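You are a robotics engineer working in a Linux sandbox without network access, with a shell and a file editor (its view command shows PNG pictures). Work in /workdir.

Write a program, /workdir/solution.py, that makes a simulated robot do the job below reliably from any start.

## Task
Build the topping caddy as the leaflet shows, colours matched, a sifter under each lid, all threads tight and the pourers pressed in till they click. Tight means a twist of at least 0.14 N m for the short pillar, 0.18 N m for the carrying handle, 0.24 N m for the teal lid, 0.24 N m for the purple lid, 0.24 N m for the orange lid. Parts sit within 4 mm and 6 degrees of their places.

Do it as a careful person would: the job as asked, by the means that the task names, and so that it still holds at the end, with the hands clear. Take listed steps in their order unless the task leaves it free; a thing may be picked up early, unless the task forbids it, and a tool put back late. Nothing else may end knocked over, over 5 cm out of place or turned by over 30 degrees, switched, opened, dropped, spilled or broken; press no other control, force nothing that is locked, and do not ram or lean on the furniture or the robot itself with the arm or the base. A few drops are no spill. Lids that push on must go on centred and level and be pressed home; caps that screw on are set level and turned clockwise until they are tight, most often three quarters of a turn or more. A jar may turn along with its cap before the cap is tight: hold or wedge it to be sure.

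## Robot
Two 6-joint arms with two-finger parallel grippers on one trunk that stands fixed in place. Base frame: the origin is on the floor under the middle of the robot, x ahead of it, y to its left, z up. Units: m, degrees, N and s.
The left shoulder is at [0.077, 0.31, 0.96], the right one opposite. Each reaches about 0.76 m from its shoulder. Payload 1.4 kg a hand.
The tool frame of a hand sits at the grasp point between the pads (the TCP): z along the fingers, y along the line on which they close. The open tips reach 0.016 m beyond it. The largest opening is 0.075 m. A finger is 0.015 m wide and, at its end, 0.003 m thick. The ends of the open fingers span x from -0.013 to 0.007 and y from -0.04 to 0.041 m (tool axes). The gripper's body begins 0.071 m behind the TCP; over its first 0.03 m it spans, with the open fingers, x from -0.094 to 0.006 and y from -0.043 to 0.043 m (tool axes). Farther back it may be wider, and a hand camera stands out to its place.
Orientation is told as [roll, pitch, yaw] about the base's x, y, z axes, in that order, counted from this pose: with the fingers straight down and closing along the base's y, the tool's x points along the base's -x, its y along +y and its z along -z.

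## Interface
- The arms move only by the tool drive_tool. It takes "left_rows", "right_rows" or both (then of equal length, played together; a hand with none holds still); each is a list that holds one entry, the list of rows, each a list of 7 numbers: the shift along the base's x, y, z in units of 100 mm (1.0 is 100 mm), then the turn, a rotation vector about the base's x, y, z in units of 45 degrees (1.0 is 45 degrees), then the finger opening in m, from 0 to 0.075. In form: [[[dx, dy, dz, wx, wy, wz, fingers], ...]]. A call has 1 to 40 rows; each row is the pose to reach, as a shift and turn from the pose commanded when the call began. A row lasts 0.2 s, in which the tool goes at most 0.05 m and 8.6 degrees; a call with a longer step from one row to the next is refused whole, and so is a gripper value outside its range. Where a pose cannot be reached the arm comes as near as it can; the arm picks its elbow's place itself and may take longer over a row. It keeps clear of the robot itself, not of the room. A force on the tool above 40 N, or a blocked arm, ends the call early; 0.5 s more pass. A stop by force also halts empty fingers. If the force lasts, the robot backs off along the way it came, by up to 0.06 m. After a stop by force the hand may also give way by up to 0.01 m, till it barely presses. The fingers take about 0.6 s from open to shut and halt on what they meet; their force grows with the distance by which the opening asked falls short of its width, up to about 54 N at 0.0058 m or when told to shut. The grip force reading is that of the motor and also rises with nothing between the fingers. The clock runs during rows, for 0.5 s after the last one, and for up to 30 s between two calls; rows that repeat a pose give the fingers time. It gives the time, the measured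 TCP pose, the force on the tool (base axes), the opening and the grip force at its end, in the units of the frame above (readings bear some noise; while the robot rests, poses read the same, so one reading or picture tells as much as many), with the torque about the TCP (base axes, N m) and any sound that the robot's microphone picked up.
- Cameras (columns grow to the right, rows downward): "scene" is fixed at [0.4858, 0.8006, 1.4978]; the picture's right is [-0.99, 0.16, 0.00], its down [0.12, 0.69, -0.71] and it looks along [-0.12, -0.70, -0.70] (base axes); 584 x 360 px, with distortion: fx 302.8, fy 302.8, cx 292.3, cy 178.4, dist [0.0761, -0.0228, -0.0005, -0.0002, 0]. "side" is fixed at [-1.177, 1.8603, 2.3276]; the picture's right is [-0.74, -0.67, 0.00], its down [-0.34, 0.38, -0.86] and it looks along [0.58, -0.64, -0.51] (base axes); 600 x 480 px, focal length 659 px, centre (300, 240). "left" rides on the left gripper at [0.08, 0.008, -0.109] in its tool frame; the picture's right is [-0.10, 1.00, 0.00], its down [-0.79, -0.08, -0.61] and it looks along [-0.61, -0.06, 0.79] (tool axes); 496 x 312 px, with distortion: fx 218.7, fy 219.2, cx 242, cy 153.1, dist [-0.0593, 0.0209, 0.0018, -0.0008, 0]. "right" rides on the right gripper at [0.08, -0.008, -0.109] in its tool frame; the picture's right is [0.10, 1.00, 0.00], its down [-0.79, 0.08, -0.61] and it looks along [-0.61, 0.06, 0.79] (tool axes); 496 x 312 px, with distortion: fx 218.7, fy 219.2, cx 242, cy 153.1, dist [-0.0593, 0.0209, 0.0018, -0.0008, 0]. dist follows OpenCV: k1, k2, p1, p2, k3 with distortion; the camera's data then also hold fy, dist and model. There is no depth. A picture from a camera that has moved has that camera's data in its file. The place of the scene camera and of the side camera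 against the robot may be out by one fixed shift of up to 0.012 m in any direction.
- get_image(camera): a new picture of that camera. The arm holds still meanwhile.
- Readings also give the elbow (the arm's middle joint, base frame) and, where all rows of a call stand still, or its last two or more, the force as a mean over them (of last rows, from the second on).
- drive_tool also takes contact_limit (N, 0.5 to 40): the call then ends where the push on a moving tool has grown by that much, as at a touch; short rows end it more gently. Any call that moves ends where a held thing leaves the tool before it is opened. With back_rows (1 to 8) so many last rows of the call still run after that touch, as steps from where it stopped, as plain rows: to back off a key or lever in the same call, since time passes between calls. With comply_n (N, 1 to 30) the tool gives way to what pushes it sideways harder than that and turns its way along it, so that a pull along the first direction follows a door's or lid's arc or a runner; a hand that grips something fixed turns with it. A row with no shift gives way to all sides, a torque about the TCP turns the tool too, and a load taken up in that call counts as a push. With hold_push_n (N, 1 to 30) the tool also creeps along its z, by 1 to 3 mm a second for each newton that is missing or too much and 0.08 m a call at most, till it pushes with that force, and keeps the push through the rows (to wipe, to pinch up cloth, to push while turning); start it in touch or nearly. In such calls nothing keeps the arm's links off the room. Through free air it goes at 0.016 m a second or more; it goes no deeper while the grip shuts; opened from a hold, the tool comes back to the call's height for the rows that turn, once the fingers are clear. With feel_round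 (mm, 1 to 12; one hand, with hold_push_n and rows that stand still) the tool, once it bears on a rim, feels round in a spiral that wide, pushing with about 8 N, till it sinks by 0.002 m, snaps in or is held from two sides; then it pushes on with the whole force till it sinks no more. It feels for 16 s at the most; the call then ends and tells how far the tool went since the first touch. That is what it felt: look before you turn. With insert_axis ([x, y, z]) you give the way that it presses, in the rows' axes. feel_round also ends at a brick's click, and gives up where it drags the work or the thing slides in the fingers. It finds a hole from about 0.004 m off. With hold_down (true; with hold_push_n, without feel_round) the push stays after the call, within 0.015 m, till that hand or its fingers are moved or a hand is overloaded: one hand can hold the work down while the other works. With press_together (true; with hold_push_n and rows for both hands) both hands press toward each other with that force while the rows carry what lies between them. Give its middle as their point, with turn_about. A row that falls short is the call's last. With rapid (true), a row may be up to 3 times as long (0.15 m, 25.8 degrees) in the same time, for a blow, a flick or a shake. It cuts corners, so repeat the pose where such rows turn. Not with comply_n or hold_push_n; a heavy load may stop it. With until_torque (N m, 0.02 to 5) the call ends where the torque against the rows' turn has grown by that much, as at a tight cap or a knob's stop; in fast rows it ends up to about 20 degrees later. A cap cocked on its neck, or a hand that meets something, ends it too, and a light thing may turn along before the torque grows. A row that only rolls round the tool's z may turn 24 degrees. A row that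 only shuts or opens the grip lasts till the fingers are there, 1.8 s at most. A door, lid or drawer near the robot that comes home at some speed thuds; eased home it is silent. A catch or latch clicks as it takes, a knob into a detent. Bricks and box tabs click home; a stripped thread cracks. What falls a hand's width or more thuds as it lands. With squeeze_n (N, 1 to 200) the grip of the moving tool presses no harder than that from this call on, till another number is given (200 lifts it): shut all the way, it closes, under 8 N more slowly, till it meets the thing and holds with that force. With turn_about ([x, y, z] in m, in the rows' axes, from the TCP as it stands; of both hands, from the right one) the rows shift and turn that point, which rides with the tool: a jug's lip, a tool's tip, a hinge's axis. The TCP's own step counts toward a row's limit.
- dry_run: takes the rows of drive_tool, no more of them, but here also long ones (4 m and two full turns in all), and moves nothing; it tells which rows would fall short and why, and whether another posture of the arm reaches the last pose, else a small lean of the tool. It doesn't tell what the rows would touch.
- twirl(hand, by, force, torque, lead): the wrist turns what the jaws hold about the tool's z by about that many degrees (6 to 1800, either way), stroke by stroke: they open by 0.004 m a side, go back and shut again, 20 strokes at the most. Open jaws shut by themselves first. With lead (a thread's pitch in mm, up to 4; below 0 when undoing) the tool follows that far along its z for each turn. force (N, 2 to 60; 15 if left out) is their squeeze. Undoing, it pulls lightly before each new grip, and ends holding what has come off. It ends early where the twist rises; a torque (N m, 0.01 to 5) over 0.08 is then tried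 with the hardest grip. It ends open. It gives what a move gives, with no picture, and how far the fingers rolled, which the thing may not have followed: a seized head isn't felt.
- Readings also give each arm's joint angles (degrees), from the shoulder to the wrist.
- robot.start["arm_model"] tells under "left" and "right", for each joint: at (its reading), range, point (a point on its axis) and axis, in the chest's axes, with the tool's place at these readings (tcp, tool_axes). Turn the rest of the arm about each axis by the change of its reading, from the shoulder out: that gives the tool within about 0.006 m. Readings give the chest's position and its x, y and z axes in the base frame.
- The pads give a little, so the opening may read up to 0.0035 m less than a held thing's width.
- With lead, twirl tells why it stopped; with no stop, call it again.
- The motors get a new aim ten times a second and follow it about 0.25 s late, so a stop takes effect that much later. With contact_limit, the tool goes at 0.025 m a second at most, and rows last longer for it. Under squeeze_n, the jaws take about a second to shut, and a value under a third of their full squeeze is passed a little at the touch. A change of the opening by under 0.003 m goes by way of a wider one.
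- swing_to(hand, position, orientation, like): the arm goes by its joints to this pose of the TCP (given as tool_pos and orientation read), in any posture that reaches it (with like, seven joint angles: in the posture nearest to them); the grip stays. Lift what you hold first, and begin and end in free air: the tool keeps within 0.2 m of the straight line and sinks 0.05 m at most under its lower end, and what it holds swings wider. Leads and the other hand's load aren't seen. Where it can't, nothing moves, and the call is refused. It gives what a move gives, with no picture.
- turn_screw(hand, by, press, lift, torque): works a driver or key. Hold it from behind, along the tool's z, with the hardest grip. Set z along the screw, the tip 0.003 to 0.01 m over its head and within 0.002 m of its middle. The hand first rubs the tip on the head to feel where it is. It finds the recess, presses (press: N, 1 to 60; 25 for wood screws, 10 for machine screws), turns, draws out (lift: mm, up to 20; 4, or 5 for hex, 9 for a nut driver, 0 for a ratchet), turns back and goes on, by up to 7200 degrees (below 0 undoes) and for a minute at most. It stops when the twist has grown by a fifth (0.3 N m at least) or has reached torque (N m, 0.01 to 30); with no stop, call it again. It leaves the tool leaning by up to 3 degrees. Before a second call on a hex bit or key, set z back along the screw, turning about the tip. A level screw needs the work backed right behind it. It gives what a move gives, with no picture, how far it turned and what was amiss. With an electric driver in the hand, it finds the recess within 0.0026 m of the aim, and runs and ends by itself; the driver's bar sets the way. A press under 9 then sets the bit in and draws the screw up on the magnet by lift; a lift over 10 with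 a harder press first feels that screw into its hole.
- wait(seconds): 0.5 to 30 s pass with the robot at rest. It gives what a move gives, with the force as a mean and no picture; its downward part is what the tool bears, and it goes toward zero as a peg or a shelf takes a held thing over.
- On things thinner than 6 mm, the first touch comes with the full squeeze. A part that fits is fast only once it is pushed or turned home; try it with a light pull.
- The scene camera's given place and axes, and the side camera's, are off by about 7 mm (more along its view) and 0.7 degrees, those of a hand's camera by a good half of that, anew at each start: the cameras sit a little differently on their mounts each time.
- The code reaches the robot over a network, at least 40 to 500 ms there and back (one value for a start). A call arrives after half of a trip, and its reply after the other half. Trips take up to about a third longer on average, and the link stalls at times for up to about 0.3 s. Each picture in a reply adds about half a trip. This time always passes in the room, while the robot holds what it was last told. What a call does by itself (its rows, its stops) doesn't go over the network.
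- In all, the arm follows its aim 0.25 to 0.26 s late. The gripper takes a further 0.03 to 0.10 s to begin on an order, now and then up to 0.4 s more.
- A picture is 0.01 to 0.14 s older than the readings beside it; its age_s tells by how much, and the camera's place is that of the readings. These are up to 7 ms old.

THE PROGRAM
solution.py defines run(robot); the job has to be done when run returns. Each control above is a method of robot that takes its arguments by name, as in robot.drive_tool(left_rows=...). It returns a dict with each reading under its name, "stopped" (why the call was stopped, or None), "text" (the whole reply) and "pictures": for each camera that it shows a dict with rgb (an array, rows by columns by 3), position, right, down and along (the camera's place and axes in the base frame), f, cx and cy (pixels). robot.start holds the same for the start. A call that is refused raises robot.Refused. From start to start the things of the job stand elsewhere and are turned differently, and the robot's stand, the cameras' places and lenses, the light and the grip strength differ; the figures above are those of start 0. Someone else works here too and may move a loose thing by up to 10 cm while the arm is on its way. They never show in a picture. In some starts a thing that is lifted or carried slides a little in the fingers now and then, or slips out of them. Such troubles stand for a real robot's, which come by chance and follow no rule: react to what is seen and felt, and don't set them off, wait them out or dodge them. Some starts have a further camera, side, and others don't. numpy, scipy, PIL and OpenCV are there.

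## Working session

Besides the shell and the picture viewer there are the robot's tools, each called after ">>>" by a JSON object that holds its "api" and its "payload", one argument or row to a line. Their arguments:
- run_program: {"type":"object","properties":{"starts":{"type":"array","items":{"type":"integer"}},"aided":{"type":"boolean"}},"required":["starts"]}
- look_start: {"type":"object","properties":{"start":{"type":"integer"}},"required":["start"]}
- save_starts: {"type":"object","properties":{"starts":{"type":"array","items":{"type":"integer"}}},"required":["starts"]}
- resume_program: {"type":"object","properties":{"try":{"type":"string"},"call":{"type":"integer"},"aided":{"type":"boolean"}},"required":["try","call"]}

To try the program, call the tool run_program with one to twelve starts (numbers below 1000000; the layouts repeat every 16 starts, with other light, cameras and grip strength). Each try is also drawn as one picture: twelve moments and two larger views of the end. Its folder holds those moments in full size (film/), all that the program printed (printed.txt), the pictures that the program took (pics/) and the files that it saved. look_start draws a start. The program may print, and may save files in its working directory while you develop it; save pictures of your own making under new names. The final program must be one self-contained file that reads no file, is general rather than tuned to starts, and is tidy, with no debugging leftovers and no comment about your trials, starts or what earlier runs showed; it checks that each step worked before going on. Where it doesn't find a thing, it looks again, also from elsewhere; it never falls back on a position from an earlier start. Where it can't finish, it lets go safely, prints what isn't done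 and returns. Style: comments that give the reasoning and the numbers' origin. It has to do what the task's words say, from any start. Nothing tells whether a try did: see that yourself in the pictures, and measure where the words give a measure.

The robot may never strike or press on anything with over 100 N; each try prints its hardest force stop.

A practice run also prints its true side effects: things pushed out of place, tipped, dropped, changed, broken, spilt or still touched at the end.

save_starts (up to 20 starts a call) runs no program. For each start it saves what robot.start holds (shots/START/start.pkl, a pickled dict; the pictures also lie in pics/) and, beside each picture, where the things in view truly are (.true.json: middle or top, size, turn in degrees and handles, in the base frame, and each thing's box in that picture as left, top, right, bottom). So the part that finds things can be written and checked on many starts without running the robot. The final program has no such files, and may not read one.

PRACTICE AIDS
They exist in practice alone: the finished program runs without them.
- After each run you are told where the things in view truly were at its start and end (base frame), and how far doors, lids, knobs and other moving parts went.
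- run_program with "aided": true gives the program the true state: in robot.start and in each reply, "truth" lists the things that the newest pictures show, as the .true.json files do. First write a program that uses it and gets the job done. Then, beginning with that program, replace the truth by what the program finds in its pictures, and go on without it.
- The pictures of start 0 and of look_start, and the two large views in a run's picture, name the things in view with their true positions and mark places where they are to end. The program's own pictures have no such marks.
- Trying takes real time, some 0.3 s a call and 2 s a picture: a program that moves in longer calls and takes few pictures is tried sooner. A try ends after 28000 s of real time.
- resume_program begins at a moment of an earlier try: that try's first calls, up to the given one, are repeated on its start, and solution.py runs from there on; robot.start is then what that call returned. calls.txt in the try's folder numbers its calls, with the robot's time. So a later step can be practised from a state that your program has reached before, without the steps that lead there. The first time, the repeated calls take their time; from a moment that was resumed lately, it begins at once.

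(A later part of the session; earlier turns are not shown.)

```bash
cd /workdir; cat src/f_bench.py src/g_motion.py
```

```text
# --------------------------------------------------------------------- bench

RACK_FLOOR = TABLE + 6 * MM
RACK = Shape('rack', 140, 20, None, 0, [box((-136, 136), (-21, 21), (0, 20))], 180)
LEAFLET = Hull([(x, y, z) for y in (40, 600) for x, z in ((735, 740), (1000, 740), (885, 1040), (1000, 1040))], 100)
LOOSE = spread(25, 0.3, 0.2, 12)    # a standing part whose place is not known yet
TOPPLED = spread(25, 1.5, 3, 6)     # and one that lies on its side


class Bench:
    """What is known of the parts and the arms, kept up to date by looking."""

    def __init__(self, robot):
        self.robot, self.belief = robot, Belief()
        self.arms = self.left, self.right = [Arm(self.belief, side, robot.start) for side in ('left', 'right')]

        def parts(kind, colours, shape, foot=TABLE):
            return {c: Part(self.belief, f'{c} {kind}', shape(c), foot) for c in colours}

        self.base, self.plate = Part(self.belief, 'base', BASE), Part(self.belief, 'plate', PLATE)
        self.pillar, self.handle = Part(self.belief, 'pillar', PILLAR), Part(self.belief, 'handle', HANDLE, RACK_FLOOR)
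        self.cruets, self.pourers = parts('cruet', OILS, cruet_shape), parts('pourer', OILS, pourer_shape, RACK_FLOOR)
        self.shakers, self.lids = parts('shaker', SPICES, shaker_shape), parts('lid', SPICES, lid_shape)
        self.sifters = [Part(self.belief, f'sifter {i}', SIFTER) for i in (1, 2, 3)]
        self.rack = Part(self.belief, 'rack', RACK)
        self.seen = set()       # the parts that have been seen since something last happened to them
        self.trial = Frame(self.belief, None, pose(), np.zeros(6))
        # Large and clear things come first: once found, they cannot be mistaken for the others.
        self.parts = [self.base, self.plate, *self.cruets.values(), *self.shakers.values(), self.handle,
                      *self.lids.values(), *self.pourers.values(), *self.sifters, self.pillar]

    def other(self, arm):
        return self.right if arm is self.left else self.left

    def things(self):
        return [p for p in self.parts + [self.rack] if p.bottom().known]

    def family(self, part):
        """A part and all that is built on it."""
        return [part] + [p for child in self.parts if child.parent is part for p in self.family(child)]

    def missing(self):
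        return [p for p in self.parts if not p.known]

    def shows(self, part):
        return not self.seen.isdisjoint(self.family(part))

    def lose(self, part):
        """A part has got away. It will be sought, first of all below where it was."""
        part.put(None, upright(np.r_[part.middle()[:2], TABLE], yaw_of(part.world())), LOOSE)
        part.seat, part.known, part.fallen = None, False, True

    def unsettle(self, part):
        """Something has shifted unnoticed: this part, or one that it is built on."""
        if part.parent is None:
            self.belief.loosen(part.slot, spread(4, 0, 0, 2))
        elif part is self.plate and part.parent is self.base:
            self.belief.loosen(part.slot, spread(0, 0, 0, 2))
        elif not part.fast:
            self.belief.loosen(part.slot, spread(1.5, 1.5, 2, 5), part.local[:3, :3])
        if isinstance(part.parent, Part):
            self.unsettle(part.parent)

    def covariance(self, frame, other):
        J = frame.relative_jacobian(other)
        return J @ self.belief.cov @ J.T

    def screens(self, arm):
        """All that may hide something from this arm's camera, by its owner."""
        def screen(solid, T, margin):
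            return solid, inverse(T), apply(T, solid.centre), solid.size, margin

        screens = {p: [screen(p.shape, p.world(), 0.7 * MM)] for p in self.things()}
        for hand in self.arms:
            margin = (1.5 if hand is arm else 4) * MM
            screens[hand] = [screen(s, hand.world() @ T, margin) for s, T in hand_solids(hand.side, hand.width)
                             if hand is not arm or s not in CAMERA_HULLS]
        return screens

    def snap(self, arm):
        picture = self.robot.get_image(camera=arm.side)['pictures'][arm.side]
        arm.note_picture(picture)
        view = View(picture, arm.camera, arm.whites)
        view.screens = self.screens(arm)
        return view

    def lay_on(self, view, part, gloss):
        """Fits a part's outline to the picture, without believing it yet."""
        screens = [s for owner, group in view.screens.items() if owner is not part for s in group]
        return view.fit(part.shape.edges, part.shape.size, part.world(), self.covariance(part, view.camera), screens, gloss)

    def believe(self, view, frame, fit):
        self.belief.correct(frame.relative_jacobian(view.camera), fit.before, fit.nudge, fit.after)
        view.screens = self.screens(view.camera.parent)

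    def measure_mount(self, arm, view):
        """The fingers are a known shape at a known place, so they tell how the camera sits."""
        edges = finger_edges(arm.width)
        fit = view.fit(lambda eye: edges, 0.1, arm.world(), self.covariance(arm, arm.camera), [])
        if fit.share > 0.6:
            self.believe(view, arm, fit)

    def measure(self, view, part):
        """True if the part is where it was expected, False if it is not, None if the picture cannot tell."""
        # Until a second sighting has confirmed it, a part has to show its true colours.
        gloss, enough = (GLOSS, 0.66) if part.sightings > 1 else (0.0, part.shape.sure - 0.15)

        def agrees():
            return fit.share > enough and fit.tint > 0.15 and fit.surprise() < 5

        fit = self.lay_on(view, part, gloss)
        if fit.share > max(enough, 0.75) and fit.matched > 30 and fit.surprise() >= 5:      # too clear to be chance
            self.note('unsettle', part, fit)  # DEV
            self.unsettle(part)
            fit = self.lay_on(view, part, gloss)
        if agrees() and length(fit.nudge[3:5]) > 1.5 * DEG:
            # The filter is linear: after a large step it must start again from where it has got to.
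            self.believe(view, part, Fit(fit.nudge, fit.before, fit.before))
            fit = self.lay_on(view, part, gloss)
        self.note('measure', view, part, fit)  # DEV
        if fit.shown < 15:
            return None
        if agrees():
            self.believe(view, part, fit)
            return True
        return None if enough - 0.1 < fit.share < enough and fit.surprise() < 5 else False

    def floors(self, part):
        """The heights at which a part may stand, each with a test of the places that have room for it there."""
        def gaps(P, things):
            return np.min([np.ones(len(P))] + [p.gaps(P) for p in things if p is not part], 0)

        def free(P, but=None):
            return ((P[:, 0] > 0.27) & (P[:, 0] < 0.81) & (np.abs(P[:, 1]) < 0.65) & (LEAFLET.distance(P) > 20 * MM)
                    & (gaps(P, [p for p in self.things() if p.parent is None and p is not but]) > min(part.shape.radius, 0.08) - 8 * MM))

        if part.foot == RACK_FLOOR:
            yield RACK_FLOOR, lambda P: free(P, self.rack) & ((gaps(P, [self.rack]) < 5 * MM) | (not self.rack.known))
        if part.foot == TABLE or self.rack.known:
            yield TABLE, free
        if part.sightings and part.bottom() is not self.base and self.base.known:     # it may have fallen on the caddy
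            deck = self.plate if self.plate.seat else self.base
            yield (deck.world()[2, 3] + deck.shape.anchor,
                   lambda P: (gaps(P, [deck]) <= 0) & (gaps(P, set(self.family(self.base)) - {self.base, deck}) > part.shape.radius / 2))

    def find(self, view, part):
        """Searches the whole picture for a part that is somewhere on the bench."""
        shape, best = part.shape, None
        screens = [s for owner, group in view.screens.items() if owner is not part for s in group]
        stances = (False, True) if part.fallen and shape.height > 3 * shape.radius else (False,)
        for lying, (floor, free) in product(stances, self.floors(part)):
            prior = TOPPLED if lying else LOOSE
            for guess in view.guesses(shape, lying, floor, free, screens):
                # The guess is a place in the picture, so it is the camera's height and tilt that are in doubt.
                self.trial.put(None, guess, prior)
                cov = self.covariance(self.trial, view.camera)
                ray = unit(apply(guess, Z * shape.anchor) - view.camera.world()[:3, 3])
                H = np.c_[np.eye(3) - np.outer(ray, ray), np.zeros((3, 3))]
                cov -= cov @ H.T @ np.linalg.solve(H @ cov @ H.T + (0.002 + shape.radius / 25) ** 2 * np.eye(3), H @ cov)
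                for turn in (-20 * DEG, 0, 20 * DEG) if shape is PILLAR and not lying else (0,):
                    T = turned(guess, guess[:3, 3], Z * turn)
                    fit = view.fit(shape.edges, shape.size, T, cov, screens)
                    whole = len(view.outline(shape.edges, T, [])[0])
                    self.note('guess', view, part, fit, T)  # DEV
                    if (fit.share > shape.sure and fit.matched > max(20, 0 if shape is SIFTER else 0.4 * whole)
                            and (not best or fit.share > best[0].share)):
                        best = fit, T, prior
        if best:
            part.put(None, *best[1:])
            part.sightings, part.misses = 1, 0
            self.believe_found(view, part, best[0])
        return bool(best)

    def place_rack(self):
        """The rack is fixed, and runs under the four parts that stand in it."""
        racked = [self.handle, *self.pourers.values()]
        if not self.rack.known and all(p.known and p.sightings > 1 for p in racked):
            P = np.array([p.world()[:3, 3] for p in racked])
            run = np.linalg.svd(P - P.mean(0))[2][0]
            self.rack.put(None, upright(np.r_[P.mean(0)[:2], TABLE], np.arctan2(run[1], run[0])), np.zeros(6))
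            self.rack.known = True

    def believe_found(self, view, part, fit):
        """The fit began from a narrower guess than the filter's: only what the picture added counts."""
        added = np.linalg.inv(fit.after) - np.linalg.inv(fit.before)
        before = self.covariance(part, view.camera) + view.bias(part.world(), part.shape.size)
        after = np.linalg.inv(np.linalg.inv(before) + added)
        part.known = True
        self.believe(view, part, Fit(after @ np.linalg.solve(fit.after, fit.nudge), before, after))

    def lookalikes(self, part):
        """The larger parts of which a piece could be taken for this one."""
        larger = [self.base] + [jars[c] for jars, tops in ((self.cruets, self.pourers), (self.shakers, self.lids))
                                for c in tops if tops[c] is part]
        return [p for p in larger if p is not part]

    def look(self, arm, chief=()):
        """Takes a picture and brings all in it up to date. Gives what `measure` told of each part.
        The `chief` parts come last, when the others have told where the camera is."""
        view = self.snap(arm)
        if not arm.held and np.trace(self.covariance(arm, arm.camera)[:3, :3]) > (0.3 * MM) ** 2:
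            self.measure_mount(arm, view)
        seen = {}
        for part in sorted((p for p in self.parts if p.bottom().known), key=lambda p: p in chief):
            if part in chief or view.pixels(part.middle())[1] and length(part.middle() - view.camera.world()[:3, 3]) < 0.5:
                seen[part] = self.measure(view, part)
        for part, verdict in seen.items():
            verdict = any(seen.get(p) for p in self.family(part)) or verdict
            if verdict is not None:
                part.sightings, part.misses = part.sightings + verdict, 0 if verdict else part.misses + 1
            if part.parent is None and part.misses > min(part.sightings - 1, 2):
                part.known = False      # it was moved, or something else was taken for it
        for part in self.missing():
            if all(p.known for p in self.lookalikes(part)) and self.find(view, part):
                seen[part] = True
        self.seen.update(part for part in seen if seen[part])
        self.place_rack()
        self.note('look', view, seen)  # DEV
        return seen

    def note(self, *what):  # DEV
        pass  # DEV


# -------------------------------------------------------------------- motion

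MARGIN = 18 * MM            # kept on free moves: the arm trails its rows and cuts their corners
ROW = 0.2                   # seconds that a row lasts
SLIDE = 30 * MM             # a jar can slide about this far in the fingers and still hang by its neck
FAR = 40 * MM               # clearances beyond this are not worked out
SWEEP = np.array([0.5, 0.45, 0.4, 0.25, 0.2, 0.14])     # m that the hand moves per radian of each joint
LINKS = [(1, 2, 0.040), (2, 3, 0.038), (3, 4, 0.042)]   # from joint, to joint, half thickness
# A way may pass these points, counted (outward, to the left, up) from its start, its middle and its end.
DETOURS = np.array([*product((0, -0.04, -0.09, -0.16), (0,), (0, 0.03, 0.06, 0.1, 0.15, 0.21, 0.28)),
                    *product((0, -0.06), (-0.035, 0.035), (0.01, 0.05))])[1:]
SHELF = box((-150, 150), (-500, 500), (700, 915), 100)     # the arms stand on it


class Trouble(Exception):
    """A step did not go as it should."""


class NoWay(Trouble):
    """An arm cannot get there."""


def ease(n):
    """n fractions up to 1 that start and end gently."""
    t = np.arange(1, n + 1) / n
    return (t + t * t * (3 - 2 * t)) / 2


def between(A, B, fractions):
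    d = difference(B, A)
    return np.array([nudged(A, d * t) for t in fractions])


class Mover(Bench):
    """Moves the arms by their true poses, round all that is known to be in the way."""

    snaps = 0       # how many the microphone has picked up

    def call(self, control, **arguments):
        try:
            reply = getattr(self.robot, control)(**arguments)
        except self.robot.Refused as refusal:
            raise Trouble(f'the robot refused a move: {refusal}') from None
        for arm in self.arms:
            arm.read(reply)
        self.snaps += any(line.startswith('heard') and 'snap' in line for line in reply['text'].split('\n'))
        return reply

    def clearance(self, arm, q, width=None, ignore=(), support=None):
        """For postures q (n, 6), the least distance of arm, hand and load from all else.
        The fingertips may come close to `support`, on which the part that they are to hold stands."""
        T, joints = arm.chain(np.asarray(q))
        groups = [apply(place, solid.skin) for solid, place in hand_solids(arm.side, arm.aim if width is None else width)]
        tips = (0, len(FINGER_HULLS)) if support else ()
        things = [p for p in self.things() if p not in ignore]
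        groups += [apply(inverse(arm.world()) @ p.world(), p.shape.skin) for p in things if p.carrier() is arm]
        things = [p for p in things if p.carrier() is not arm]
        obstacles = [(p.shape, p.world()) for p in things]
        other = self.other(arm)
        if other not in ignore:
            obstacles += [(solid, other.world() @ place) for solid, place in hand_solids(other.side, other.width)]
        obstacles += [(SHELF, pose())] + [(LEAFLET, pose())] * (LEAFLET not in ignore)
        # As long as a part is not found, it may stand anywhere.
        floor = max([TABLE] + [p.world()[2, 3] + p.shape.height if p.parent else p.foot + p.shape.height
                               for p in self.parts if not p.bottom().known])
        least = np.full(len(T), FAR)
        centres = np.array([apply(place, solid.centre) for solid, place in obstacles])
        sizes = np.array([solid.size for solid, _ in obstacles])
        for k, P in enumerate(groups):
            if k not in tips:
                least = np.minimum(least, (T[:, 2, :3] @ P.T).min(1) + T[:, 2, 3] - floor)
            middle = P.mean(0)
            reach = np.linalg.norm(P - middle, axis=1).max()
            near = np.linalg.norm((T[:, :3, :3] @ middle + T[:, :3, 3])[:, None] - centres, axis=2) - sizes - reach < FAR
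            if k in tips and support in things:
                near[:, things.index(support)] = False
            for j in np.flatnonzero(near.any(0)):
                solid, place = obstacles[j]
                i = np.flatnonzero(near[:, j])
                M = inverse(place) @ T[i]
                i, M = (a[solid.distance(M[:, :3, :3] @ middle + M[:, :3, 3]) - reach < least[i]] for a in (i, M))
                if len(i):
                    Q = P @ M[:, :3, :3].transpose(0, 2, 1) + M[:, None, :3, 3]
                    least[i] = np.minimum(least[i], solid.distance(Q.reshape(-1, 3)).reshape(len(i), -1).min(1))
        balls, radii = link_balls(joints)
        for solid, place in obstacles[:-2]:
            gap = solid.distance(apply(inverse(place), balls.reshape(-1, 3))).reshape(len(T), -1) - radii
            least = np.minimum(least, gap.min(1))
        if other not in ignore:
            theirs = link_balls(other.chain(other.posture())[1])[0]
            mine = np.concatenate([balls, (T @ [-0.044, 0, -0.09, 1])[:, None, :3]], 1)
            least = np.minimum(least, np.linalg.norm(mine[:, :, None] - theirs, axis=3).min((1, 2)) - 0.11)
        return least

    def route(self, arm, goal, ignore, margin):
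        """Postures to pass on the way to `goal`: the shortest safe way over some DETOURS."""
        ends = np.array([arm.posture(), goal])
        spare = np.minimum(self.clearance(arm, ends, ignore=ignore), margin)
        slack = np.clip(spare / 4, 1.5 * MM, 4 * MM)
        stops = [shifted(T, rot(Z * arm.bearing(T[:3, 3])) @ way) for T in arm.chain(np.vstack([ends, ends.mean(0)]))[0] for way in DETOURS]
        q = arm.solve(stops)
        q = q[arm.room(q) > 2 * DEG]
        q = np.vstack([ends, q[self.clearance(arm, q, ignore=ignore) > min(spare - slack)]])
        cost = np.linalg.norm((q[:, None] - q) * SWEEP, axis=2)
        cost = cost + 0.02 * (cost > 0)
        checked = set()
        for _ in range(250):
            distance, before = dijkstra(cost, indices=1, return_predecessors=True)
            if np.isinf(distance[0]):
                break
            way = [0]
            while way[-1] != 1:
                way.append(before[way[-1]])
            for a, b in zip(way, way[1:]):
                if (a, b) not in checked:
                    n = int(cost[a, b] / 0.012) + 2
                    along = q[a] + np.linspace(0, 1, n)[:, None] * (q[b] - q[a])
                    # Near its ends a way may be as tight as they are.
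                    gone = np.linalg.norm((along[:, None] - ends) * SWEEP, axis=2)
                    need = np.minimum(margin, (spare - slack + 0.06 * gone).min(1))
                    tight = self.clearance(arm, along, ignore=ignore) < need
                    if tight.any():
                        cost[a, b] = cost[b, a] = 0
                        for node, bad in ((a, tight[0]), (b, tight[-1])):
                            if bad:
                                cost[node], cost[:, node] = 0, 0
                        break
                    checked.add((a, b))
            else:
                return list(q[way])
        return []

    def drive(self, arm, postures, widths=None, wrench=None, **options):
        """Sends true postures as rows. Without a `wrench` to exert the hand is in free air, and its sag is learned."""
        reply = self.send(arm, arm.commands(np.asarray(postures), np.zeros(6) if wrench is None else wrench), widths, **options)
        if wrench is None and not reply['stopped']:
            # A move ends half a millimetre off at random, so only part of a small miss is put down to sag.
            miss = arm.strain()
            arm.sag = arm.sag + miss - 0.5 * np.clip(miss, -0.25 * DEG, 0.25 * DEG)
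        return reply

    def glide(self, arm, T, speed=0.06, **options):
        """A straight move to the tool pose T, at about `speed` (m/s)."""
        d = difference(T, arm.world())
        n = int(max(length(d[:3]), 0.12 * length(d[3:])) / (speed * ROW)) + 1
        return self.drive(arm, arm.solve(between(arm.world(), T, np.r_[ease(n), 1])), **options)

    def settle(self, arm, T, tolerance=1.2 * MM):
        """Brings the tool to T in free air. Friction leaves each move a little short, so it takes a few."""
        for _ in range(3):
            d = difference(T, arm.world())
            self.note('settle', arm, d)  # DEV
            if length(d[:3]) < tolerance and length(d[3:]) < tolerance / 0.1:
                break
            self.glide(arm, T)

    def send(self, arm, commands, widths=None, **options):
        """Sends commanded poses as rows; a step too long for one row is split."""
        rows, last = [], arm.command
        for T, width in zip(commands, np.broadcast_to(arm.aim if widths is None else widths, len(commands))):
            d = difference(T, last)
            n = int(max(length(d[:3]) / 0.048, length(d[3:]) / (8.4 * DEG))) + 1
            rows += [(S, width) for S in between(last, T, np.arange(1, n + 1) / n)]
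            last = T
        while rows:
            steps = np.array([difference(T, arm.command) for T, _ in rows[:40]])
            # Far round, the rotation vectors of two rows may differ by more than a row may turn.
            n = 1 + int(np.cumprod(np.linalg.norm(np.diff(steps[:, 3:], axis=0), axis=1) < 8.55 * DEG).sum())
            (poses, widths), rows = zip(*rows[:n]), rows[n:]
            numbers = np.c_[steps[:n] / np.repeat([0.1, 45 * DEG], 3), widths]
            reply = self.call('drive_tool', **{arm.side + '_rows': [numbers.round(6).tolist()]}, **options)
            arm.command, arm.aim = poses[-1], widths[-1]
            self.note('drive', arm, reply)  # DEV
            if reply['stopped']:
                arm.command, arm.sense = arm.reading, np.zeros(6)
                break
            if 'approached as far as the arm can' in reply['text']:      # the robot kept clear of itself
                arm.command = arm.commands(arm.posture()[None], np.zeros(6))[0]
                raise NoWay(f'the {arm.side} arm fell short of its aim')
            arm.note_way(poses)
        self.check_grips()
        return reply

    def check_grips(self):
        """Fingers that have closed in have lost their part, or it has slid in them."""
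        for arm in self.arms:
            part = arm.held
            if part and arm.width < 2 * MM:
                arm.held, arm.load = None, 0.0
                self.lose(part)
                raise Trouble(f'the {part.name} slipped out of the fingers')
            if part and arm.width < arm.pinch:
                self.mistrust(arm)

    def mistrust(self, arm):
        """The held part is not in the hand as it was. To be safe it is taken to hang much lower."""
        arm.held.put(arm, shifted(arm.in_hand, -SLIDE * arm.world()[2, :3]), spread(1, 1, 1, 1))
        arm.allow_slip(15)
        arm.pinch, arm.slid = 0.0, True
        raise Trouble(f'the {arm.held.name} has slid in the fingers')

    def travel(self, arm, T, width=None, ignore=(), shoo=True):
        """A free move to the tool pose T. With `shoo`, an idle other arm that bars the way is parked."""
        goal = arm.solve(T)
        if arm.room(goal) < 0:
            raise NoWay(f'out of the {arm.side} arm\'s reach')
        if width is not None:
            arm.aim = width
        way = self.route(arm, goal, ignore, MARGIN)
        if not way and shoo and not self.other(arm).held:
            self.park(self.other(arm), shoo=False)
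            way = self.route(arm, goal, ignore, MARGIN)
        pace = 1 if way else 0.5        # a narrow way is taken slowly
        way = way or self.route(arm, goal, ignore, MARGIN / 2)
        if not way:
            raise NoWay(f'no safe way for the {arm.side} arm')
        postures = []
        for a, b in zip(way, way[1:]):
            d = difference(*arm.chain(np.array([a, b]))[0])
            n = int(max(length(d[:3]) / 0.028, length(d[3:]) / (6 * DEG)) / pace) + 2
            postures += list(a + ease(n)[:, None] * (b - a))
        reply = self.drive(arm, postures + postures[-1:])
        if reply['stopped']:
            raise Trouble(f'the {arm.side} arm was stopped on its way: {reply["stopped"]}')

    def vantage(self, arm, point, far=0.28, heading=0.0, elevation=55 * DEG, ignore=(), radius=0.0):
        """A safe pose with a clear view of a point and of `radius` to each side of it, as near as may be to the
        wishes. Headings count from the arm's own."""
        options, costs = [], []
        for d, turn, lean, angle in product((0.16, 0.2, 0.24, 0.28, 0.33, 0.39), np.arange(-90, 91, 15) * DEG,
                                            np.arange(-10, 61, 10) * DEG, (13 * DEG, 20 * DEG)):
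            # The camera sees past the fingers from 2 to 30 degrees ahead of the tool's z.
            T = hand_pose(point, arm.bearing(point) + turn, lean)
            options.append(shifted(T, -T[:3, :3] @ (arm.mount[:3, 3] + d * np.array([-np.sin(angle), 0, np.cos(angle)]))))
            costs.append(((d - far) / 0.05) ** 2 + (wrap(turn - heading, np.pi) / 0.35) ** 2 + ((np.pi / 2 - lean - angle - elevation) / 0.2) ** 2
                         + (angle < 15 * DEG))
        options = np.array(options)[np.argsort(costs)]
        q = arm.solve(options)
        options, q = (a[arm.room(q) > 4 * DEG] for a in (options, q))
        screens = [s for owner, group in self.screens(arm).items() if owner is not arm and owner not in ignore for s in group]
        for i in range(0, len(q), 20):
            for T, gap in zip(options[i:i + 20], self.clearance(arm, q[i:i + 20])):
                points = point + np.outer([-radius, 0, radius], T[:3, 1])
                if gap > MARGIN + 5 * MM and not hidden(screens, (T @ arm.mount)[:3, 3], points).any():
                    return T
        raise NoWay(f'the {arm.side} camera cannot get a view')

    def look_at(self, arm, point, *wishes, **more):
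        self.travel(arm, self.vantage(arm, np.asarray(point), *wishes, **more))
        return self.look(arm)

    def park(self, arm, shoo=True):
        """Draws a hand back to its own side, above the bench's edge."""
        T = hand_pose([0.29, 0.40 * arm.sign, 0.97], 0.3 * arm.sign, 10 * DEG)
        if length(T[:3, 3] - arm.world()[:3, 3]) > 0.02:
            self.travel(arm, T, shoo=shoo)


def link_balls(joints):
    """An arm's links as rows of balls: their centres (..., n, 3) and radii."""
    t = np.linspace(0, 1, 6)[:, None]
    return (np.concatenate([joints[..., a, None, :] * (1 - t) + joints[..., b, None, :] * t for a, b, _ in LINKS], -2),
            np.repeat([radius for _, _, radius in LINKS], len(t)))
```

```bash
cd /workdir; sed -n 1,300p src/h_skills.py
```

```text
# -------------------------------------------------------------------- skills

# A part is pinched `height` above its foot, with the point of the pads that lies `depth` beyond the TCP.
# The fingers creep in a little as they bed down, and by more where the pillar turns a flat to them.
Grip = namedtuple('Grip', 'height depth width creep', defaults=[1.1 * MM])
GRIPS = {kind: [Grip(*np.array(g) * MM) for g in grips] for kind, grips in {
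    'base': [(43.3, 7, 24.5, 4), (189.3, 2, 31.4)], 'pillar': [(19, 7, 24.5, 4)], 'plate': [(17, 8, 30, 2)],
    'handle': [(117, 2, 31.4)], 'cruet': [(82, 0, 46), (127, 6, 23.2)], 'pourer': [(24, 8, 25.2)], 'shaker': [(68, 0, 46)],
    'sifter': [(17.5, 9, 42)], 'lid': [(14, 6, 51.6)], 'closed shaker': [(94, 6, 51.6)]}.items()}
WEIGHTS = {'base': 4.7, 'pillar': 0.3, 'plate': 1.5, 'handle': 0.4, 'cruet': 1, 'pourer': 0.1, 'shaker': 0.7,
           'sifter': 0.1, 'lid': 0.1, 'closed shaker': 0.9}     # N, from how far the arm sags under them
LEANS, TURNS = np.arange(0, 86, 7.5) * DEG, np.arange(-120, 121, 7.5) * DEG
SIDE_LEANS = np.arange(-105, 121, 7.5) * DEG    # from a lying part's axis; farther round, the hand would touch its foot
EASY = 0.5              # a plan with this score keeps some 6 mm and 5 degrees to spare
STANDOFF = 45 * MM      # from here the hand's camera sees a part just beyond the fingertips
LIFT, HOVER = 30 * MM, 15 * MM      # a part is raised by this much, and brought this high over its entry
# A thread's drag grows over its last 30 degrees, to about 0.12 N m over the asked twist; then comes a hard stop.
SPARE_TWIST = 0.1       # over the asked twist: the reading holds 0.04 N m of friction and 0.03 of noise
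STOP_TWIST = 0.23       # and this much over it is only read at the stop
LONGEST_THREAD = 2600 * DEG     # 4 mm at a pitch of 1 mm, a turn to find its start, and half as much again
TOUCH = 1.5             # N: enough to keep a part down on its seat, too little to shift the base
HOLD_DOWN = 8.0         # N: pressed on the bench like this, the base stays put until a thread is at its stop
STEP = 7 * MM           # a part is let down by so much at a time; if it meets a rim, that makes 2 to 4 N
# Where a part that stays on a rim is tried next, in units of its seat's play. These leave no gap for the hole to hide in.
PECKS = np.array([r * rot(Z * 2 * np.pi * k / n) @ X for r, n in ((1.2, 6), (2.3, 9)) for k in range(n)])
PLAY = 14 * MM          # the fingers open this much wider than a part
# Where on the bench the cameras look for parts.
STATIONS = {'left': [(0.50, 0.06), (0.39, 0.20), (0.39, 0.32), (0.40, 0.45), (0.58, 0.38)],
            'right': [(0.50, 0.06), (0.39, -0.10), (0.38, -0.22), (0.39, -0.33), (0.55, -0.26), (0.67, -0.12), (0.67, -0.28)]}
SIGHTS = np.array([(0, 58), (30, 48), (-30, 62), (50, 40), (-50, 40)]) * DEG     # heading and elevation, round by round

Hold = namedtuple('Hold', 'arm grip lean heading')


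def hold_pose(hold, foot, turn=0.0):
    """The tool pose in which a hand holds an upright part whose foot is at that point."""
    T = hand_pose(foot + Z * hold.grip.height, hold.heading + turn, hold.lean)
    return shifted(T, -hold.grip.depth * T[:3, 2])


def hold_on(hold, T):
    """The same for a part at the pose T, which may lean or lie: the hand is tipped along with it."""
    return tipped(T) @ hold_pose(hold, np.zeros(3))


def backed_off(T, way=STANDOFF):
    """T drawn back halfway between straight up and along the fingers."""
    return shifted(T, way * unit(Z - T[:3, 2]))


def opening(grip):
    return min(grip.width + PLAY, OPEN)


def strokes(comfort):
    """For each of TURNS, how far the hand can go on clockwise from there."""
    runs = np.zeros(len(TURNS))
    for i in range(1, len(TURNS)):
        runs[i] = (runs[i - 1] + TURNS[i] - TURNS[i - 1]) * (min(comfort[i - 1], comfort[i]) > 0.3)
    return runs


class Seat(namedtuple('Seat', 'parent at rest entry play slack torque axes', defaults=(0, 0, 0, np.eye(3)))):
    """Where a part's foot belongs on its parent. It comes to lie `rest` above that before it is screwed or pressed
    home, and counts as there within `slack`. At `entry` the two are just clear of each other; it goes in from
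    `play` to the side."""

    def frame(self):
        return self.parent.world() if self.parent else pose()

    def world(self, above=0.0):
        return self.frame() @ pose(self.at + Z * above, self.axes)

    def offset(self, part):
        return apply(inverse(self.frame()), part.world()[:3, 3]) - self.at


def spot_at(T):
    """A seat on the bench or in the rack. There a part is let down until it touches."""
    return Seat(None, T[:3, 3], -SLIDE - STEP, LIFT - HOVER, axes=T[:3, :3])


class Worker(Mover):
    """Picks parts up and brings them to their seats."""

    def glance(self, arm, point, *wishes, **more):
        """Looks at a point, if the camera can get there."""
        with suppress(NoWay):
            return self.look_at(arm, point, *wishes, **more)
        return {}

    def nearer_arm(self, point):
        return self.left if point[1] > 0.03 else self.right

    def survey(self, wanted):
        """Looks over the bench until each of the `wanted` parts has been seen from two places. A part that got
        lost is looked for first where it was."""
        def missing():
            return [p for p in wanted if not p.known]

        for rounds, (turn, elevation) in enumerate(SIGHTS):
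            for part in missing():
                part.fallen |= rounds > 1
            lost = {arm: [p.middle()[:2] for p in missing() if p.sightings and self.nearer_arm(p.middle()) is arm] for arm in self.arms}
            for arm, places, far in [(arm, lost[arm], 0.33) for arm in self.arms] + [(arm, STATIONS[arm.side], 0.28) for arm in self.arms]:
                for x, y in places:
                    if missing():
                        self.glance(arm, (x, y, TABLE + 0.03), far, turn, elevation)
                self.confirm(arm, turn)
            unsure = [p.name for p in wanted if not p.known or p.sightings < 2]
            if not unsure:
                return
        raise Trouble('not found: ' + ', '.join(unsure))

    def confirm(self, arm, turn):
        """Takes a closer look at the parts on this arm's side that have been seen only once."""
        for part in self.parts:
            if part.known and part.sightings < 2 and self.nearer_arm(part.middle()) is arm:
                if not self.glance(arm, part.middle(), 0.2 + part.shape.size / 2, turn + 15 * DEG, ignore=[part]).get(part):
                    part.known = False
        self.park(arm)

    def comfort(self, arm, paths, width, ignore, support):
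        """For paths (n, steps, 4, 4): 1 where all along there is room to spare, down to 0 where there is none."""
        q = arm.solve(paths)
        score = np.minimum(arm.room(q).min(1) / (10 * DEG), 1)
        for step in range(paths.shape[1]):
            ok = score > 0
            if ok.any():
                score[ok] = np.minimum(score[ok], self.clearance(arm, q[ok, step], width, ignore, support) / (12 * MM))
        return score

    def holds_at(self, arm, grip, part, T, rise, support, leans=LEANS):
        """The comfort of each hold (lean, turn) on a part at the pose T that is to rise or sink by `rise`."""
        headings = arm.bearing(T[:3, 3]) + TURNS
        # Of a lying part, the pads can only get at the two sides.
        fit = (tilt_of(T) < LYING) | (np.abs(wrap(headings - np.arctan2(T[1, 2], T[0, 2]), np.pi)) < 4 * DEG)
        score = np.zeros((len(leans), len(TURNS)))
        poses = [hold_on(Hold(arm, grip, lean, heading), T) for lean in leans for heading in headings[fit]]
        paths = np.array([[S, shifted(S, Z * rise), backed_off(S, STANDOFF / 2), backed_off(S)] for S in poses])
        ignore = self.family(part) + [self.other(arm)]
        score[:, fit] = self.comfort(arm, paths, opening(grip), ignore, support).reshape(len(leans), -1)
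        return score - (score > 0) * 0.03 * (TURNS / (60 * DEG)) ** 2

    def merit(self, hold, part, comfort):
        """The hand's own camera judges a fit best at a middling lean. What has failed before counts less."""
        failures = sum(h.arm is hold.arm and abs(h.lean - hold.lean) < 10 * DEG for h in part.tried)
        return comfort * max(1 - 0.2 * ((hold.lean - 33 * DEG) / (40 * DEG)) ** 2, 0.3) * 0.6 ** failures

    def plan(self, part, seat):
        """The best holds, for taking a part and for setting it on its seat, and their score. Both have the same lean."""
        best, here, goal = (0, None, None), part.world(), seat.world()
        rise = max(part.seat.entry + HOVER - part.seat.offset(part)[2], 0) if part.seat else LIFT
        lying = tilt_of(here) > LYING
        for arm, grip in product(self.arms, GRIPS[part.shape.kind]):
            first, last = (arm.bearing(T[:3, 3]) + TURNS for T in (here, goal))
            leans = SIDE_LEANS if lying else LEANS
            take = self.holds_at(arm, grip, part, here, rise, part.parent or self.rack, leans)
            if part is self.pillar and not lying:
                take[:, np.abs(wrap(first - yaw_of(here), PILLAR.symmetry)) > 8 * DEG] = 0
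            leans, take = leans[take.max(1) > 0], take[take.max(1) > 0]
            if not len(leans):
                continue
            give = self.holds_at(arm, grip, part, goal, seat.entry + HOVER, seat.parent or self.rack, leans)
            for i, lean in enumerate(leans):
                pairs = np.minimum(take[i][:, None], give[i])
                if part is self.plate:      # it has to arrive with its holes over the pockets
                    pairs[np.abs(wrap(last - first[:, None] + yaw_of(here) - yaw_of(goal), np.pi)) > 4 * DEG] = 0
                if seat.torque:             # the thread should catch in the first stroke
                    pairs = pairs * np.minimum(strokes(give[i]) / (90 * DEG), 1) ** 0.5
                a, b = np.unravel_index(pairs.argmax(), pairs.shape)
                hold = Hold(arm, grip, lean, first[a])
                score = self.merit(hold, part, pairs[a, b])
                if score > best[0]:
                    best = score, hold, hold._replace(heading=last[b])
        return best

    def fingers(self, arm, width, **options):
        """Opens or shuts the fingers without moving the arm."""
        return self.send(arm, [arm.command], width, **options)

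    def grasp(self, hold, part):
        """Shuts the hand on a part, which the pads centre and square up between them."""
        arm, grip = hold.arm, hold.grip
        self.fingers(arm, 0.0)
        if not -5 * MM < arm.width - grip.width < 2 * MM:
            raise Trouble(f'the fingers closed to {arm.width / MM:.0f} mm on the {part.name}')

    def take_over(self, hold, part):
        """From now on the part rides with the hand, its axis midway between the pads."""
        arm, grip = hold.arm, hold.grip
        part.hand_over(arm, np.r_[0.4 * MM, 3 * MM, 0.4 * MM, 2 * DEG, 0.5 * DEG, 2 * DEG])
        axis = part.local[:3, 2]
        J = np.zeros((2, len(self.belief.cov)))
        J[:, part.slot] = lever(axis * grip.height)[1], lever(axis)[1] - np.eye(6)[1]
        self.belief.observe(J, -np.array([apply(part.local, Z * grip.height)[1], axis[1]]), [0.25 * MM, 0.3 * DEG])
        arm.held, arm.in_hand, arm.pinch, arm.slid = part, part.local, arm.width - grip.creep, False
        arm.load = sum(WEIGHTS[p.shape.kind] for p in self.family(part))

    def check_held(self, arm, eye=None):
        """Looks at the held part, and again with more doubt if it is not as it was."""
        for scale in (1, 6):
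            arm.allow_slip(scale)
            if self.look(eye or arm, [arm.held])[arm.held] is not False:
                break

    def approach(self, hold, part):
        """Brings the open hand to a part, makes sure by sight that it is still there, and shuts the fingers on it."""
        arm = hold.arm
        self.note('plan', part, hold)  # DEV
        part.tried.append(hold)
        self.park(self.other(arm))
        self.travel(arm, backed_off(hold_on(hold, part.world())), opening(hold.grip))
        self.seen.clear()
        for doubt in (0, 6):
            self.belief.loosen(part.bottom().slot, spread(doubt, 0, 0, doubt))
            self.look(arm, self.family(part))
            if self.shows(part.bottom()):
                return self.close_in(hold, part, hold_on(hold, part.world()))
        part.known = part.parent is not None
        raise Trouble(f'the {part.name} is not where it was')

    def close_in(self, hold, part, T):
        self.glide(hold.arm, backed_off(T, 25 * MM))
        self.glide(hold.arm, T, 0.04)
        self.settle(hold.arm, T, 1.6 * MM)
        self.grasp(hold, part)

    def pick(self, hold, part):
        arm = hold.arm
        self.approach(hold, part)
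        arm.origin = hold, part.world()
        self.take_over(hold, part)
        if part.seat:
            self.lift_out(hold, part, part.seat)
        else:
            self.glide(arm, shifted(arm.world(), Z * LIFT), 0.04)

    def tool_for(self, hold, part, seat, above):
        """The tool pose that puts the held part so high above a seat, turned about its axis to suit the hold's heading."""
        place = seat.world(above)
        T = place @ inverse(part.local)
        turn = wrap(hold.heading - heading_of(inverse(tipped(place)) @ T))
        if part in (self.base, self.plate):     # these have to face the way that is asked
            turn -= wrap(turn, part.shape.symmetry)
        return turned(T, place[:3, 3], place[:3, 2] * turn)

    def guide(self, hold, part, seat, above):
        """Moves the held part to that height above a seat, slowly, as it may touch."""
        self.glide(hold.arm, self.tool_for(hold, part, seat, above), 0.025, wrench=np.zeros(6))
        return seat.offset(part)[2]

    def doubt(self, part, seat):
        """How unsure it is where the part's foot is over its seat: the largest spread, and its heading."""
        spreads, ways = np.linalg.eigh(self.covariance(part, seat.parent)[:2, :2])
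        return np.sqrt(spreads[1]), np.arctan2(ways[1, 1], ways[0, 1])

    def line_up(self, hold, part, seat, least_views):
        """Lines the held part up over its seat. A camera tells little along its line of sight, so if need be
        the other hand's camera goes to look across the way that is least sure."""
        arm, watcher, point = hold.arm, self.other(hold.arm), seat.world(seat.entry + 5 * MM)[:3, 3]
        self.seen.clear()
        self.check_held(arm)
        for views in range(3):
            doubt, way = self.doubt(part, seat)
            self.note('doubt', doubt, way)  # DEV
            if self.shows(part) and self.shows(self.base) and views >= least_views and doubt < seat.play * 0.6:
                break
            if views and not self.shows(part):
                arm.allow_slip(15)
            self.glance(watcher, point, 0.18, way + np.pi / 2 - watcher.bearing(point), 30 * DEG,
                        ignore=[part, seat.parent], radius=min(part.shape.radius, 25 * MM))
            if self.shows(part) and self.doubt(part, seat)[0] > 0.9 * doubt:    # another look from there would not help
                break
        self.park(watcher)      # the robot would not let the holding wrist sink close by it
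        if not self.shows(part):
            self.mistrust(arm)
        if not self.shows(self.base):
            raise Trouble('the caddy is not where it was')
        T = self.tool_for(hold, part, seat, seat.entry + 4 * MM)
        self.glide(arm, T, 0.03)
        self.settle(arm, T, min(seat.play * 0.7, 1.2 * MM))

    def sink(self, hold, part, seat):
        """Lets the part down in short steps, so that it never bears hard on anything. Gives the height at which it stays."""
        height, bottom = seat.offset(part)[2], seat.rest - 3 * MM
        while True:
            before, height = height, self.guide(hold, part, seat, max(height - STEP, bottom))
            if before - STEP < bottom or before - height < STEP / 3:
                self.note('lowered', hold.arm, part, seat, height)  # DEV
                return height

    def stir(self, arm, T):
        """Presses lightly while the hand spirals 3 mm out from T and back, so that a part on a rim finds its hole."""
        t = np.linspace(0, 1, 38)[1:, None]
        spiral = 3 * MM * np.minimum(t / 0.8, (1 - t) / 0.2) * (X * np.cos(8 * np.pi * t) + Y * np.sin(8 * np.pi * t))
        self.drive(arm, arm.solve([shifted(T, v) for v in spiral]), wrench=np.r_[-Z * TOUCH, 0, 0, 0])
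```

```bash
cd /workdir; sed -n 301,600p src/h_skills.py
```

```text
    def lower(self, hold, part, seat):
        """Lets the part down to its seat. If it stays on a rim it is stirred there, then lifted a little and tried
        at points round about. True if it got all the way."""
        arm, aim, rim, pecks = hold.arm, seat, np.inf, []
        while (height := self.sink(hold, part, aim)) > seat.rest + seat.slack:
            if height < rim - 5 * MM:
                if rim < np.inf:        # it has got past an earlier rim, so it is on the seat's axis
                    self.belief.observe(part.relative_jacobian(seat.parent)[:2], (seat.world(height) - part.world())[:2, 3],
                                        [seat.play / 2] * 2)
                self.belief.loosen(part.slot, spread(1.5, 1.5, 0, 0))
                aim, rim, pecks = seat, height, list(PECKS * seat.play)
                self.stir(arm, self.tool_for(hold, part, seat, rim - 1.5 * MM))
            elif pecks:
                last, aim = aim, seat._replace(at=seat.at + pecks.pop(0))
                hop = [self.tool_for(hold, part, s, rim + 3 * MM) for s in (last, last, aim, aim)]
                self.drive(arm, arm.solve(hop), wrench=np.zeros(6))
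            else:
                return False
        return True

    def lift_out(self, hold, part, seat):
        """Straightens the part up over its seat and draws it out in steps, so that a jam cannot lift the caddy."""
        height = self.guide(hold, part, seat, seat.offset(part)[2])
        while height < seat.entry + 3 * MM:
            before, height = height, self.guide(hold, part, seat, height + 12 * MM)
            if height < before + 3 * MM:
                self.take_as_seated(part, seat, 2)
                hold.arm.held = None
                raise Trouble(f'the {part.name} is jammed')
        self.glide(hold.arm, self.tool_for(hold, part, seat, seat.entry + HOVER), 0.03)

    def insert(self, hold, part, seat):
        """Carries the held part to its seat and lets it down there. If it stays on a rim, it is lifted and aimed anew."""
        self.travel(hold.arm, self.tool_for(hold, part, seat, seat.entry + HOVER))
        for attempt in range(3):
            self.line_up(hold, part, seat, attempt > 0)
            if self.lower(hold, part, seat):
                return self.set_in(hold.arm, seat)
            self.lift_out(hold, part, seat)
            self.belief.loosen(part.slot, spread(1, 1, 1, 1))
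            self.belief.loosen(seat.parent.slot, spread(1, 0.1, 0.1, 0.3))
        raise Trouble(f'the {part.name} does not go in')

    def set_in(self, arm, seat):
        """The held part has got down to its seat, which from here on tells where it is."""
        part, across = arm.held, seat.play / MM / 3
        self.belief.observe(part.relative_jacobian(seat.parent)[:3], seat.world(seat.rest)[:3, 3] - part.world()[:3, 3],
                            spread(2 * across, 2, 0, 0)[:3])
        self.take_as_seated(part, seat, across)
        arm.held = None

    def take_as_seated(self, part, seat, across):
        """Puts a part on its seat in the belief. It sinks by `rest` as it is fastened, and turns if it has a thread."""
        yaw = yaw_of(inverse(seat.world()) @ part.world())
        part.put(seat.parent, upright(seat.at + Z * seat.rest / 2, yaw), spread(across, 0.3 + seat.rest / MM / 4, 0.4, 15 if seat.torque else 2))
        part.seat = seat

    def relax(self, arm):
        """Stops pushing and bearing, so that the arm will not spring off when the fingers open."""
        arm.load = 0.0
        self.glide(arm, arm.world(), wrench=np.zeros(6))

    def open_hand(self, hold):
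        self.relax(hold.arm)
        self.fingers(hold.arm, opening(hold.grip))
        self.seen.clear()

    def wind(self, arm, axis, angle, speed, wrench, lead_in=0, **options):
        """Turns the hand about the upright through the point `axis`, at `speed` (rad/s), after `lead_in` rows at rest."""
        n = int(abs(angle) / (speed * ROW)) + 1
        poses = [turned(arm.world(), axis, Z * angle * t) for t in np.r_[[0] * lead_in, np.arange(1, n + 1) / n, 1, 1]]
        return self.drive(arm, arm.solve(poses), wrench=wrench, **options)

    def stroke(self, hold, part):
        """The hold from which the hand can turn the seated part farthest, and the heading at which it ends."""
        arm, foot = hold.arm, part.world()[:3, 3]
        comfort = self.holds_at(arm, hold.grip, part, pose(foot), 0, part.parent)
        runs = np.minimum([strokes(row) for row in comfort], 135 * DEG)
        i, k = np.unravel_index(np.argmax(runs - 0.5 * np.abs(LEANS - hold.lean)[:, None] - 0.05 * np.abs(TURNS - runs / 2)), runs.shape)
        if not runs[i, k]:
            raise Trouble(f'there is no room to turn the {part.name}')
        start = arm.bearing(foot) + TURNS[k]
        return hold._replace(lean=LEANS[i], heading=start), start - runs[i, k]

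    def feel(self, hold, part):
        """The soft arm gives way to a seated part until the pads are centred on it, which tells where its axis is."""
        arm, up = hold.arm, part.world()[:3, 2] * hold.grip.height
        across, way = arm.world()[:3, 1], part.world()[:3, 3] + up - arm.world()[:3, 3]
        self.belief.loosen((part.parent if part.shape.kind == 'lid' else self.base).slot, spread(0.5, 0, 0, 0.2))
        J = across @ (lever(up) @ part.relative_jacobian(arm))[:3]
        self.belief.observe(J[None], np.array([-way @ across]), [0.5 * MM])
        self.note('feel', way @ across)  # DEV

    def regrip(self, hold, part):
        """Takes a new hold on a seated part. Where the straight way there is tight or tilts the fingers, it goes round."""
        arm, T = hold.arm, hold_pose(hold, part.world()[:3, 3])
        self.open_hand(hold)
        way = between(arm.world(), T, np.linspace(0, 1, 19))
        comfort = self.comfort(arm, way[:, None], opening(hold.grip), self.family(part) + [self.other(arm)], part.parent)
        if np.abs(way[:, 2, 1]).max() > 4 * DEG or comfort.min() < min(0.25, *comfort[[0, -1]] - 0.08):
            self.note('round', arm, part, np.abs(way[:, 2, 1]).max() / DEG, comfort)  # DEV
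            self.glide(arm, backed_off(arm.world()))
            self.travel(arm, backed_off(T))
            self.close_in(hold, part, T)
        else:
            self.glide(arm, T, 0.09)
            self.grasp(hold, part)
        self.feel(hold, part)

    def tighten(self, arm, part, end):
        """Turns on in short steps till the thread is at its stop. False if it still runs or the stroke ends."""
        twist, firm, begun, push = 0.0, 0, heading_of(arm.world()), 0 if part.carrier() else HOLD_DOWN
        while wrap(heading_of(arm.world()) - end) > 0 and wrap(begun - heading_of(arm.world())) < 60 * DEG:
            step = (6 if twist < part.seat.torque + SPARE_TWIST else 4) * DEG
            reply = self.wind(arm, part.world()[:3, 3], -step, 20 * DEG, np.r_[0, 0, -push, 0, 0, -max(twist, 0)])
            twist = reply[arm.side + '_ft_torque'][2]
            self.note('twist', arm, part, twist)  # DEV
            firm += twist > part.seat.torque + SPARE_TWIST
            if twist > part.seat.torque + STOP_TWIST or firm > 4:
                return True
        return False

    def first_stroke(self, hold, part):
        """The heading up to which the hand can turn a seated part as it holds it now."""
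        arm, foot = hold.arm, part.world()[:3, 3]
        comfort = self.holds_at(arm, hold.grip, part, pose(foot), 0, part.parent)[np.argmin(np.abs(LEANS - hold.lean))]
        return hold.heading - strokes(comfort)[np.argmin(np.abs(TURNS + arm.bearing(foot) - hold.heading))]

    def screw(self, hold, part, end, next_stroke):
        """Turns a part clockwise, stroke by stroke, until it is tight. The first stroke ends at the heading `end`."""
        arm, run, push = hold.arm, 0.0, 0 if part.carrier() else TOUCH
        while run < LONGEST_THREAD:
            run += max(wrap(heading_of(arm.world()) - end), 45 * DEG)
            while wrap(heading_of(arm.world()) - end) > 8 * DEG:
                reply = self.wind(arm, part.world()[:3, 3], wrap(end - heading_of(arm.world())), 35 * DEG,
                                  np.r_[0, 0, -push, 0, 0, 0], until_torque=0.2)
                self.note('stroke', arm, part)  # DEV
                self.feel(hold, part)
                if not reply['stopped']:
                    break
                if self.tighten(arm, part, end):
                    self.fasten(arm, part)
                    return hold
            hold, end = next_stroke
            self.regrip(hold, part)
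        raise Trouble(f'the {part.name} does not get tight')

    def fasten(self, arm, part):
        """The part is home now, and the pillar has turned to where the pads hold it best."""
        part.put(part.parent, upright(part.seat.at, heading_of(arm.world()) - yaw_of(part.parent.world())), spread(0.3, 0.3, 0.3, 4))
        part.fast = True

    def leave(self, hold, part):
        """Lets go of a part, draws back and looks at it."""
        self.open_hand(hold)
        self.belief.loosen(part.bottom().slot, spread(1, 0, 0, 0.5))
        self.glide(hold.arm, backed_off(hold.arm.world()))
        self.look(hold.arm, self.family(part))

    def set_down(self, hold, part, spot):
        """Lets the held part down on the bench or in the rack till it touches. The fingers stay shut."""
        arm = hold.arm
        self.travel(arm, self.tool_for(hold, part, spot, LIFT))
        self.check_held(arm)
        self.settle(arm, self.tool_for(hold, part, spot, 20 * MM))
        height = self.sink(hold, part, spot)
        arm.held, part.seat = None, None
        if arm.slid or abs(height) > 8 * MM:    # there is no telling whether it will stand
            return self.lose(part)
        self.belief.observe(part.jacobian()[2:3], np.array([-height]), [2 * MM])
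        if tilt_of(T := part.world()) > LYING:      # it may roll a little
            return part.hand_over(None, spread(4, 1.5, 3, 3))
        part.hand_over(None, spread(1.4, 0, 0, 2))
        self.belief.replace(part.slot, np.eye(len(self.belief.cov))[part.slot] * np.c_[[1, 1, 0, 0, 0, 1]], spread(0, 0.3, 0.2, 0))
        part.local = upright(np.r_[T[:2, 3], spot.at[2]], yaw_of(T))

    def carry(self, part, take, give, spot):
        """Moves a part to another spot on the bench."""
        self.pick(take, part)
        self.set_down(give, part, spot)
        self.leave(give, part)
        if not self.shows(part):
            raise Trouble(f'the {part.name} is not where it was put')
        part.tried.pop()

    def free_spots(self, part, R=np.eye(3)):
        """Places on the bench with room for a part that has the axes R, well apart from each other, the best first."""
        shape, half = part.shape, R[:, 2] * part.shape.height / 2
        middle = TABLE + (half[2] if R[2, 2] > 0.5 else shape.radius)
        places = np.array([(x, y, middle) for x in np.arange(0.35, 0.6, 0.02) for y in np.arange(-0.36, 0.4, 0.02)])
        gaps = np.min([p.gaps(places + k * half) for p in self.things() if p.bottom() is not part for k in (-1, 0, 1)], 0)
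        # The arms reach best near the middle of the bench's edge.
        order, found = np.argsort((np.abs(places[:, 1]) + places[:, 0]) / 4 - np.minimum(gaps, 0.08)), []
        for place in places[order[gaps[order] > shape.radius + 10 * MM]]:
            if all(length(place - other) > 60 * MM for other in found):
                found.append(place)
        return [spot_at(pose(place - half, R)) for place in found]

    def stage(self, part, seat, score):
        """Moves a part to a free spot, if from there it can be taken to its seat clearly better than with that score."""
        here, least, best, spots = part.local, 1.5 * score, None, self.free_spots(part)[:16]
        if tilt_of(here) > LYING:       # it may first have to be laid where, and how, a hand can stand it up
            spots += [spot for yaw in np.arange(0, 360, 45) * DEG for spot in self.free_spots(part, on_its_side(yaw))[:5]]
        for spot in spots:
            part.local = spot.world()
            onward = self.plan(part, seat)[0]
            part.local = here
            if onward > least:
                there, *holds = self.plan(part, spot)
                if there > least:
                    least, best = min(there, onward), (*holds, spot)
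            if best and least > EASY:
                break
        if best:
            self.carry(part, *best)
        return bool(best)

    def put_back(self, arm):
        """Returns the held part to where it came from or, failing that, to a free spot."""
        part, (hold, T) = arm.held, arm.origin
        if part.seat and not arm.slid:
            with suppress(Trouble):
                self.insert(hold, part, part.seat)
        if not arm.held:
            return
        home = spot_at(T)
        if arm.room(arm.solve(self.tool_for(hold, part, home, 0))) < 0:       # then the picture of it has misled
            part.put(arm, arm.in_hand, spread(2, 2, 3, 3))
        choices = [(hold._replace(heading=arm.bearing(spot.at)), spot) for spot in self.free_spots(part)]
        if not part.seat:       # a part that has slid may topple, so it is not taken back among the others
            choices.insert(len(choices) if arm.slid and length(home.offset(part)[:2]) > 30 * MM else 0, (hold, home))
        for hold, spot in choices:
            with suppress(NoWay):
                return self.set_down(hold, part, spot)
        raise Trouble(f'there is nowhere to put the {part.name} down')

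    def let_go(self, arm):
        """Frees a hand, whatever it was doing."""
        if arm.held:
            self.put_back(arm)
        gripping = arm.aim < arm.width - 2 * MM
        if gripping or self.clearance(arm, arm.posture()[None])[0] < MARGIN:
            self.relax(arm)
            if gripping:
                self.fingers(arm, min(arm.width + PLAY, OPEN))
            with suppress(NoWay):
                self.glide(arm, backed_off(arm.world()), 0.04)
```

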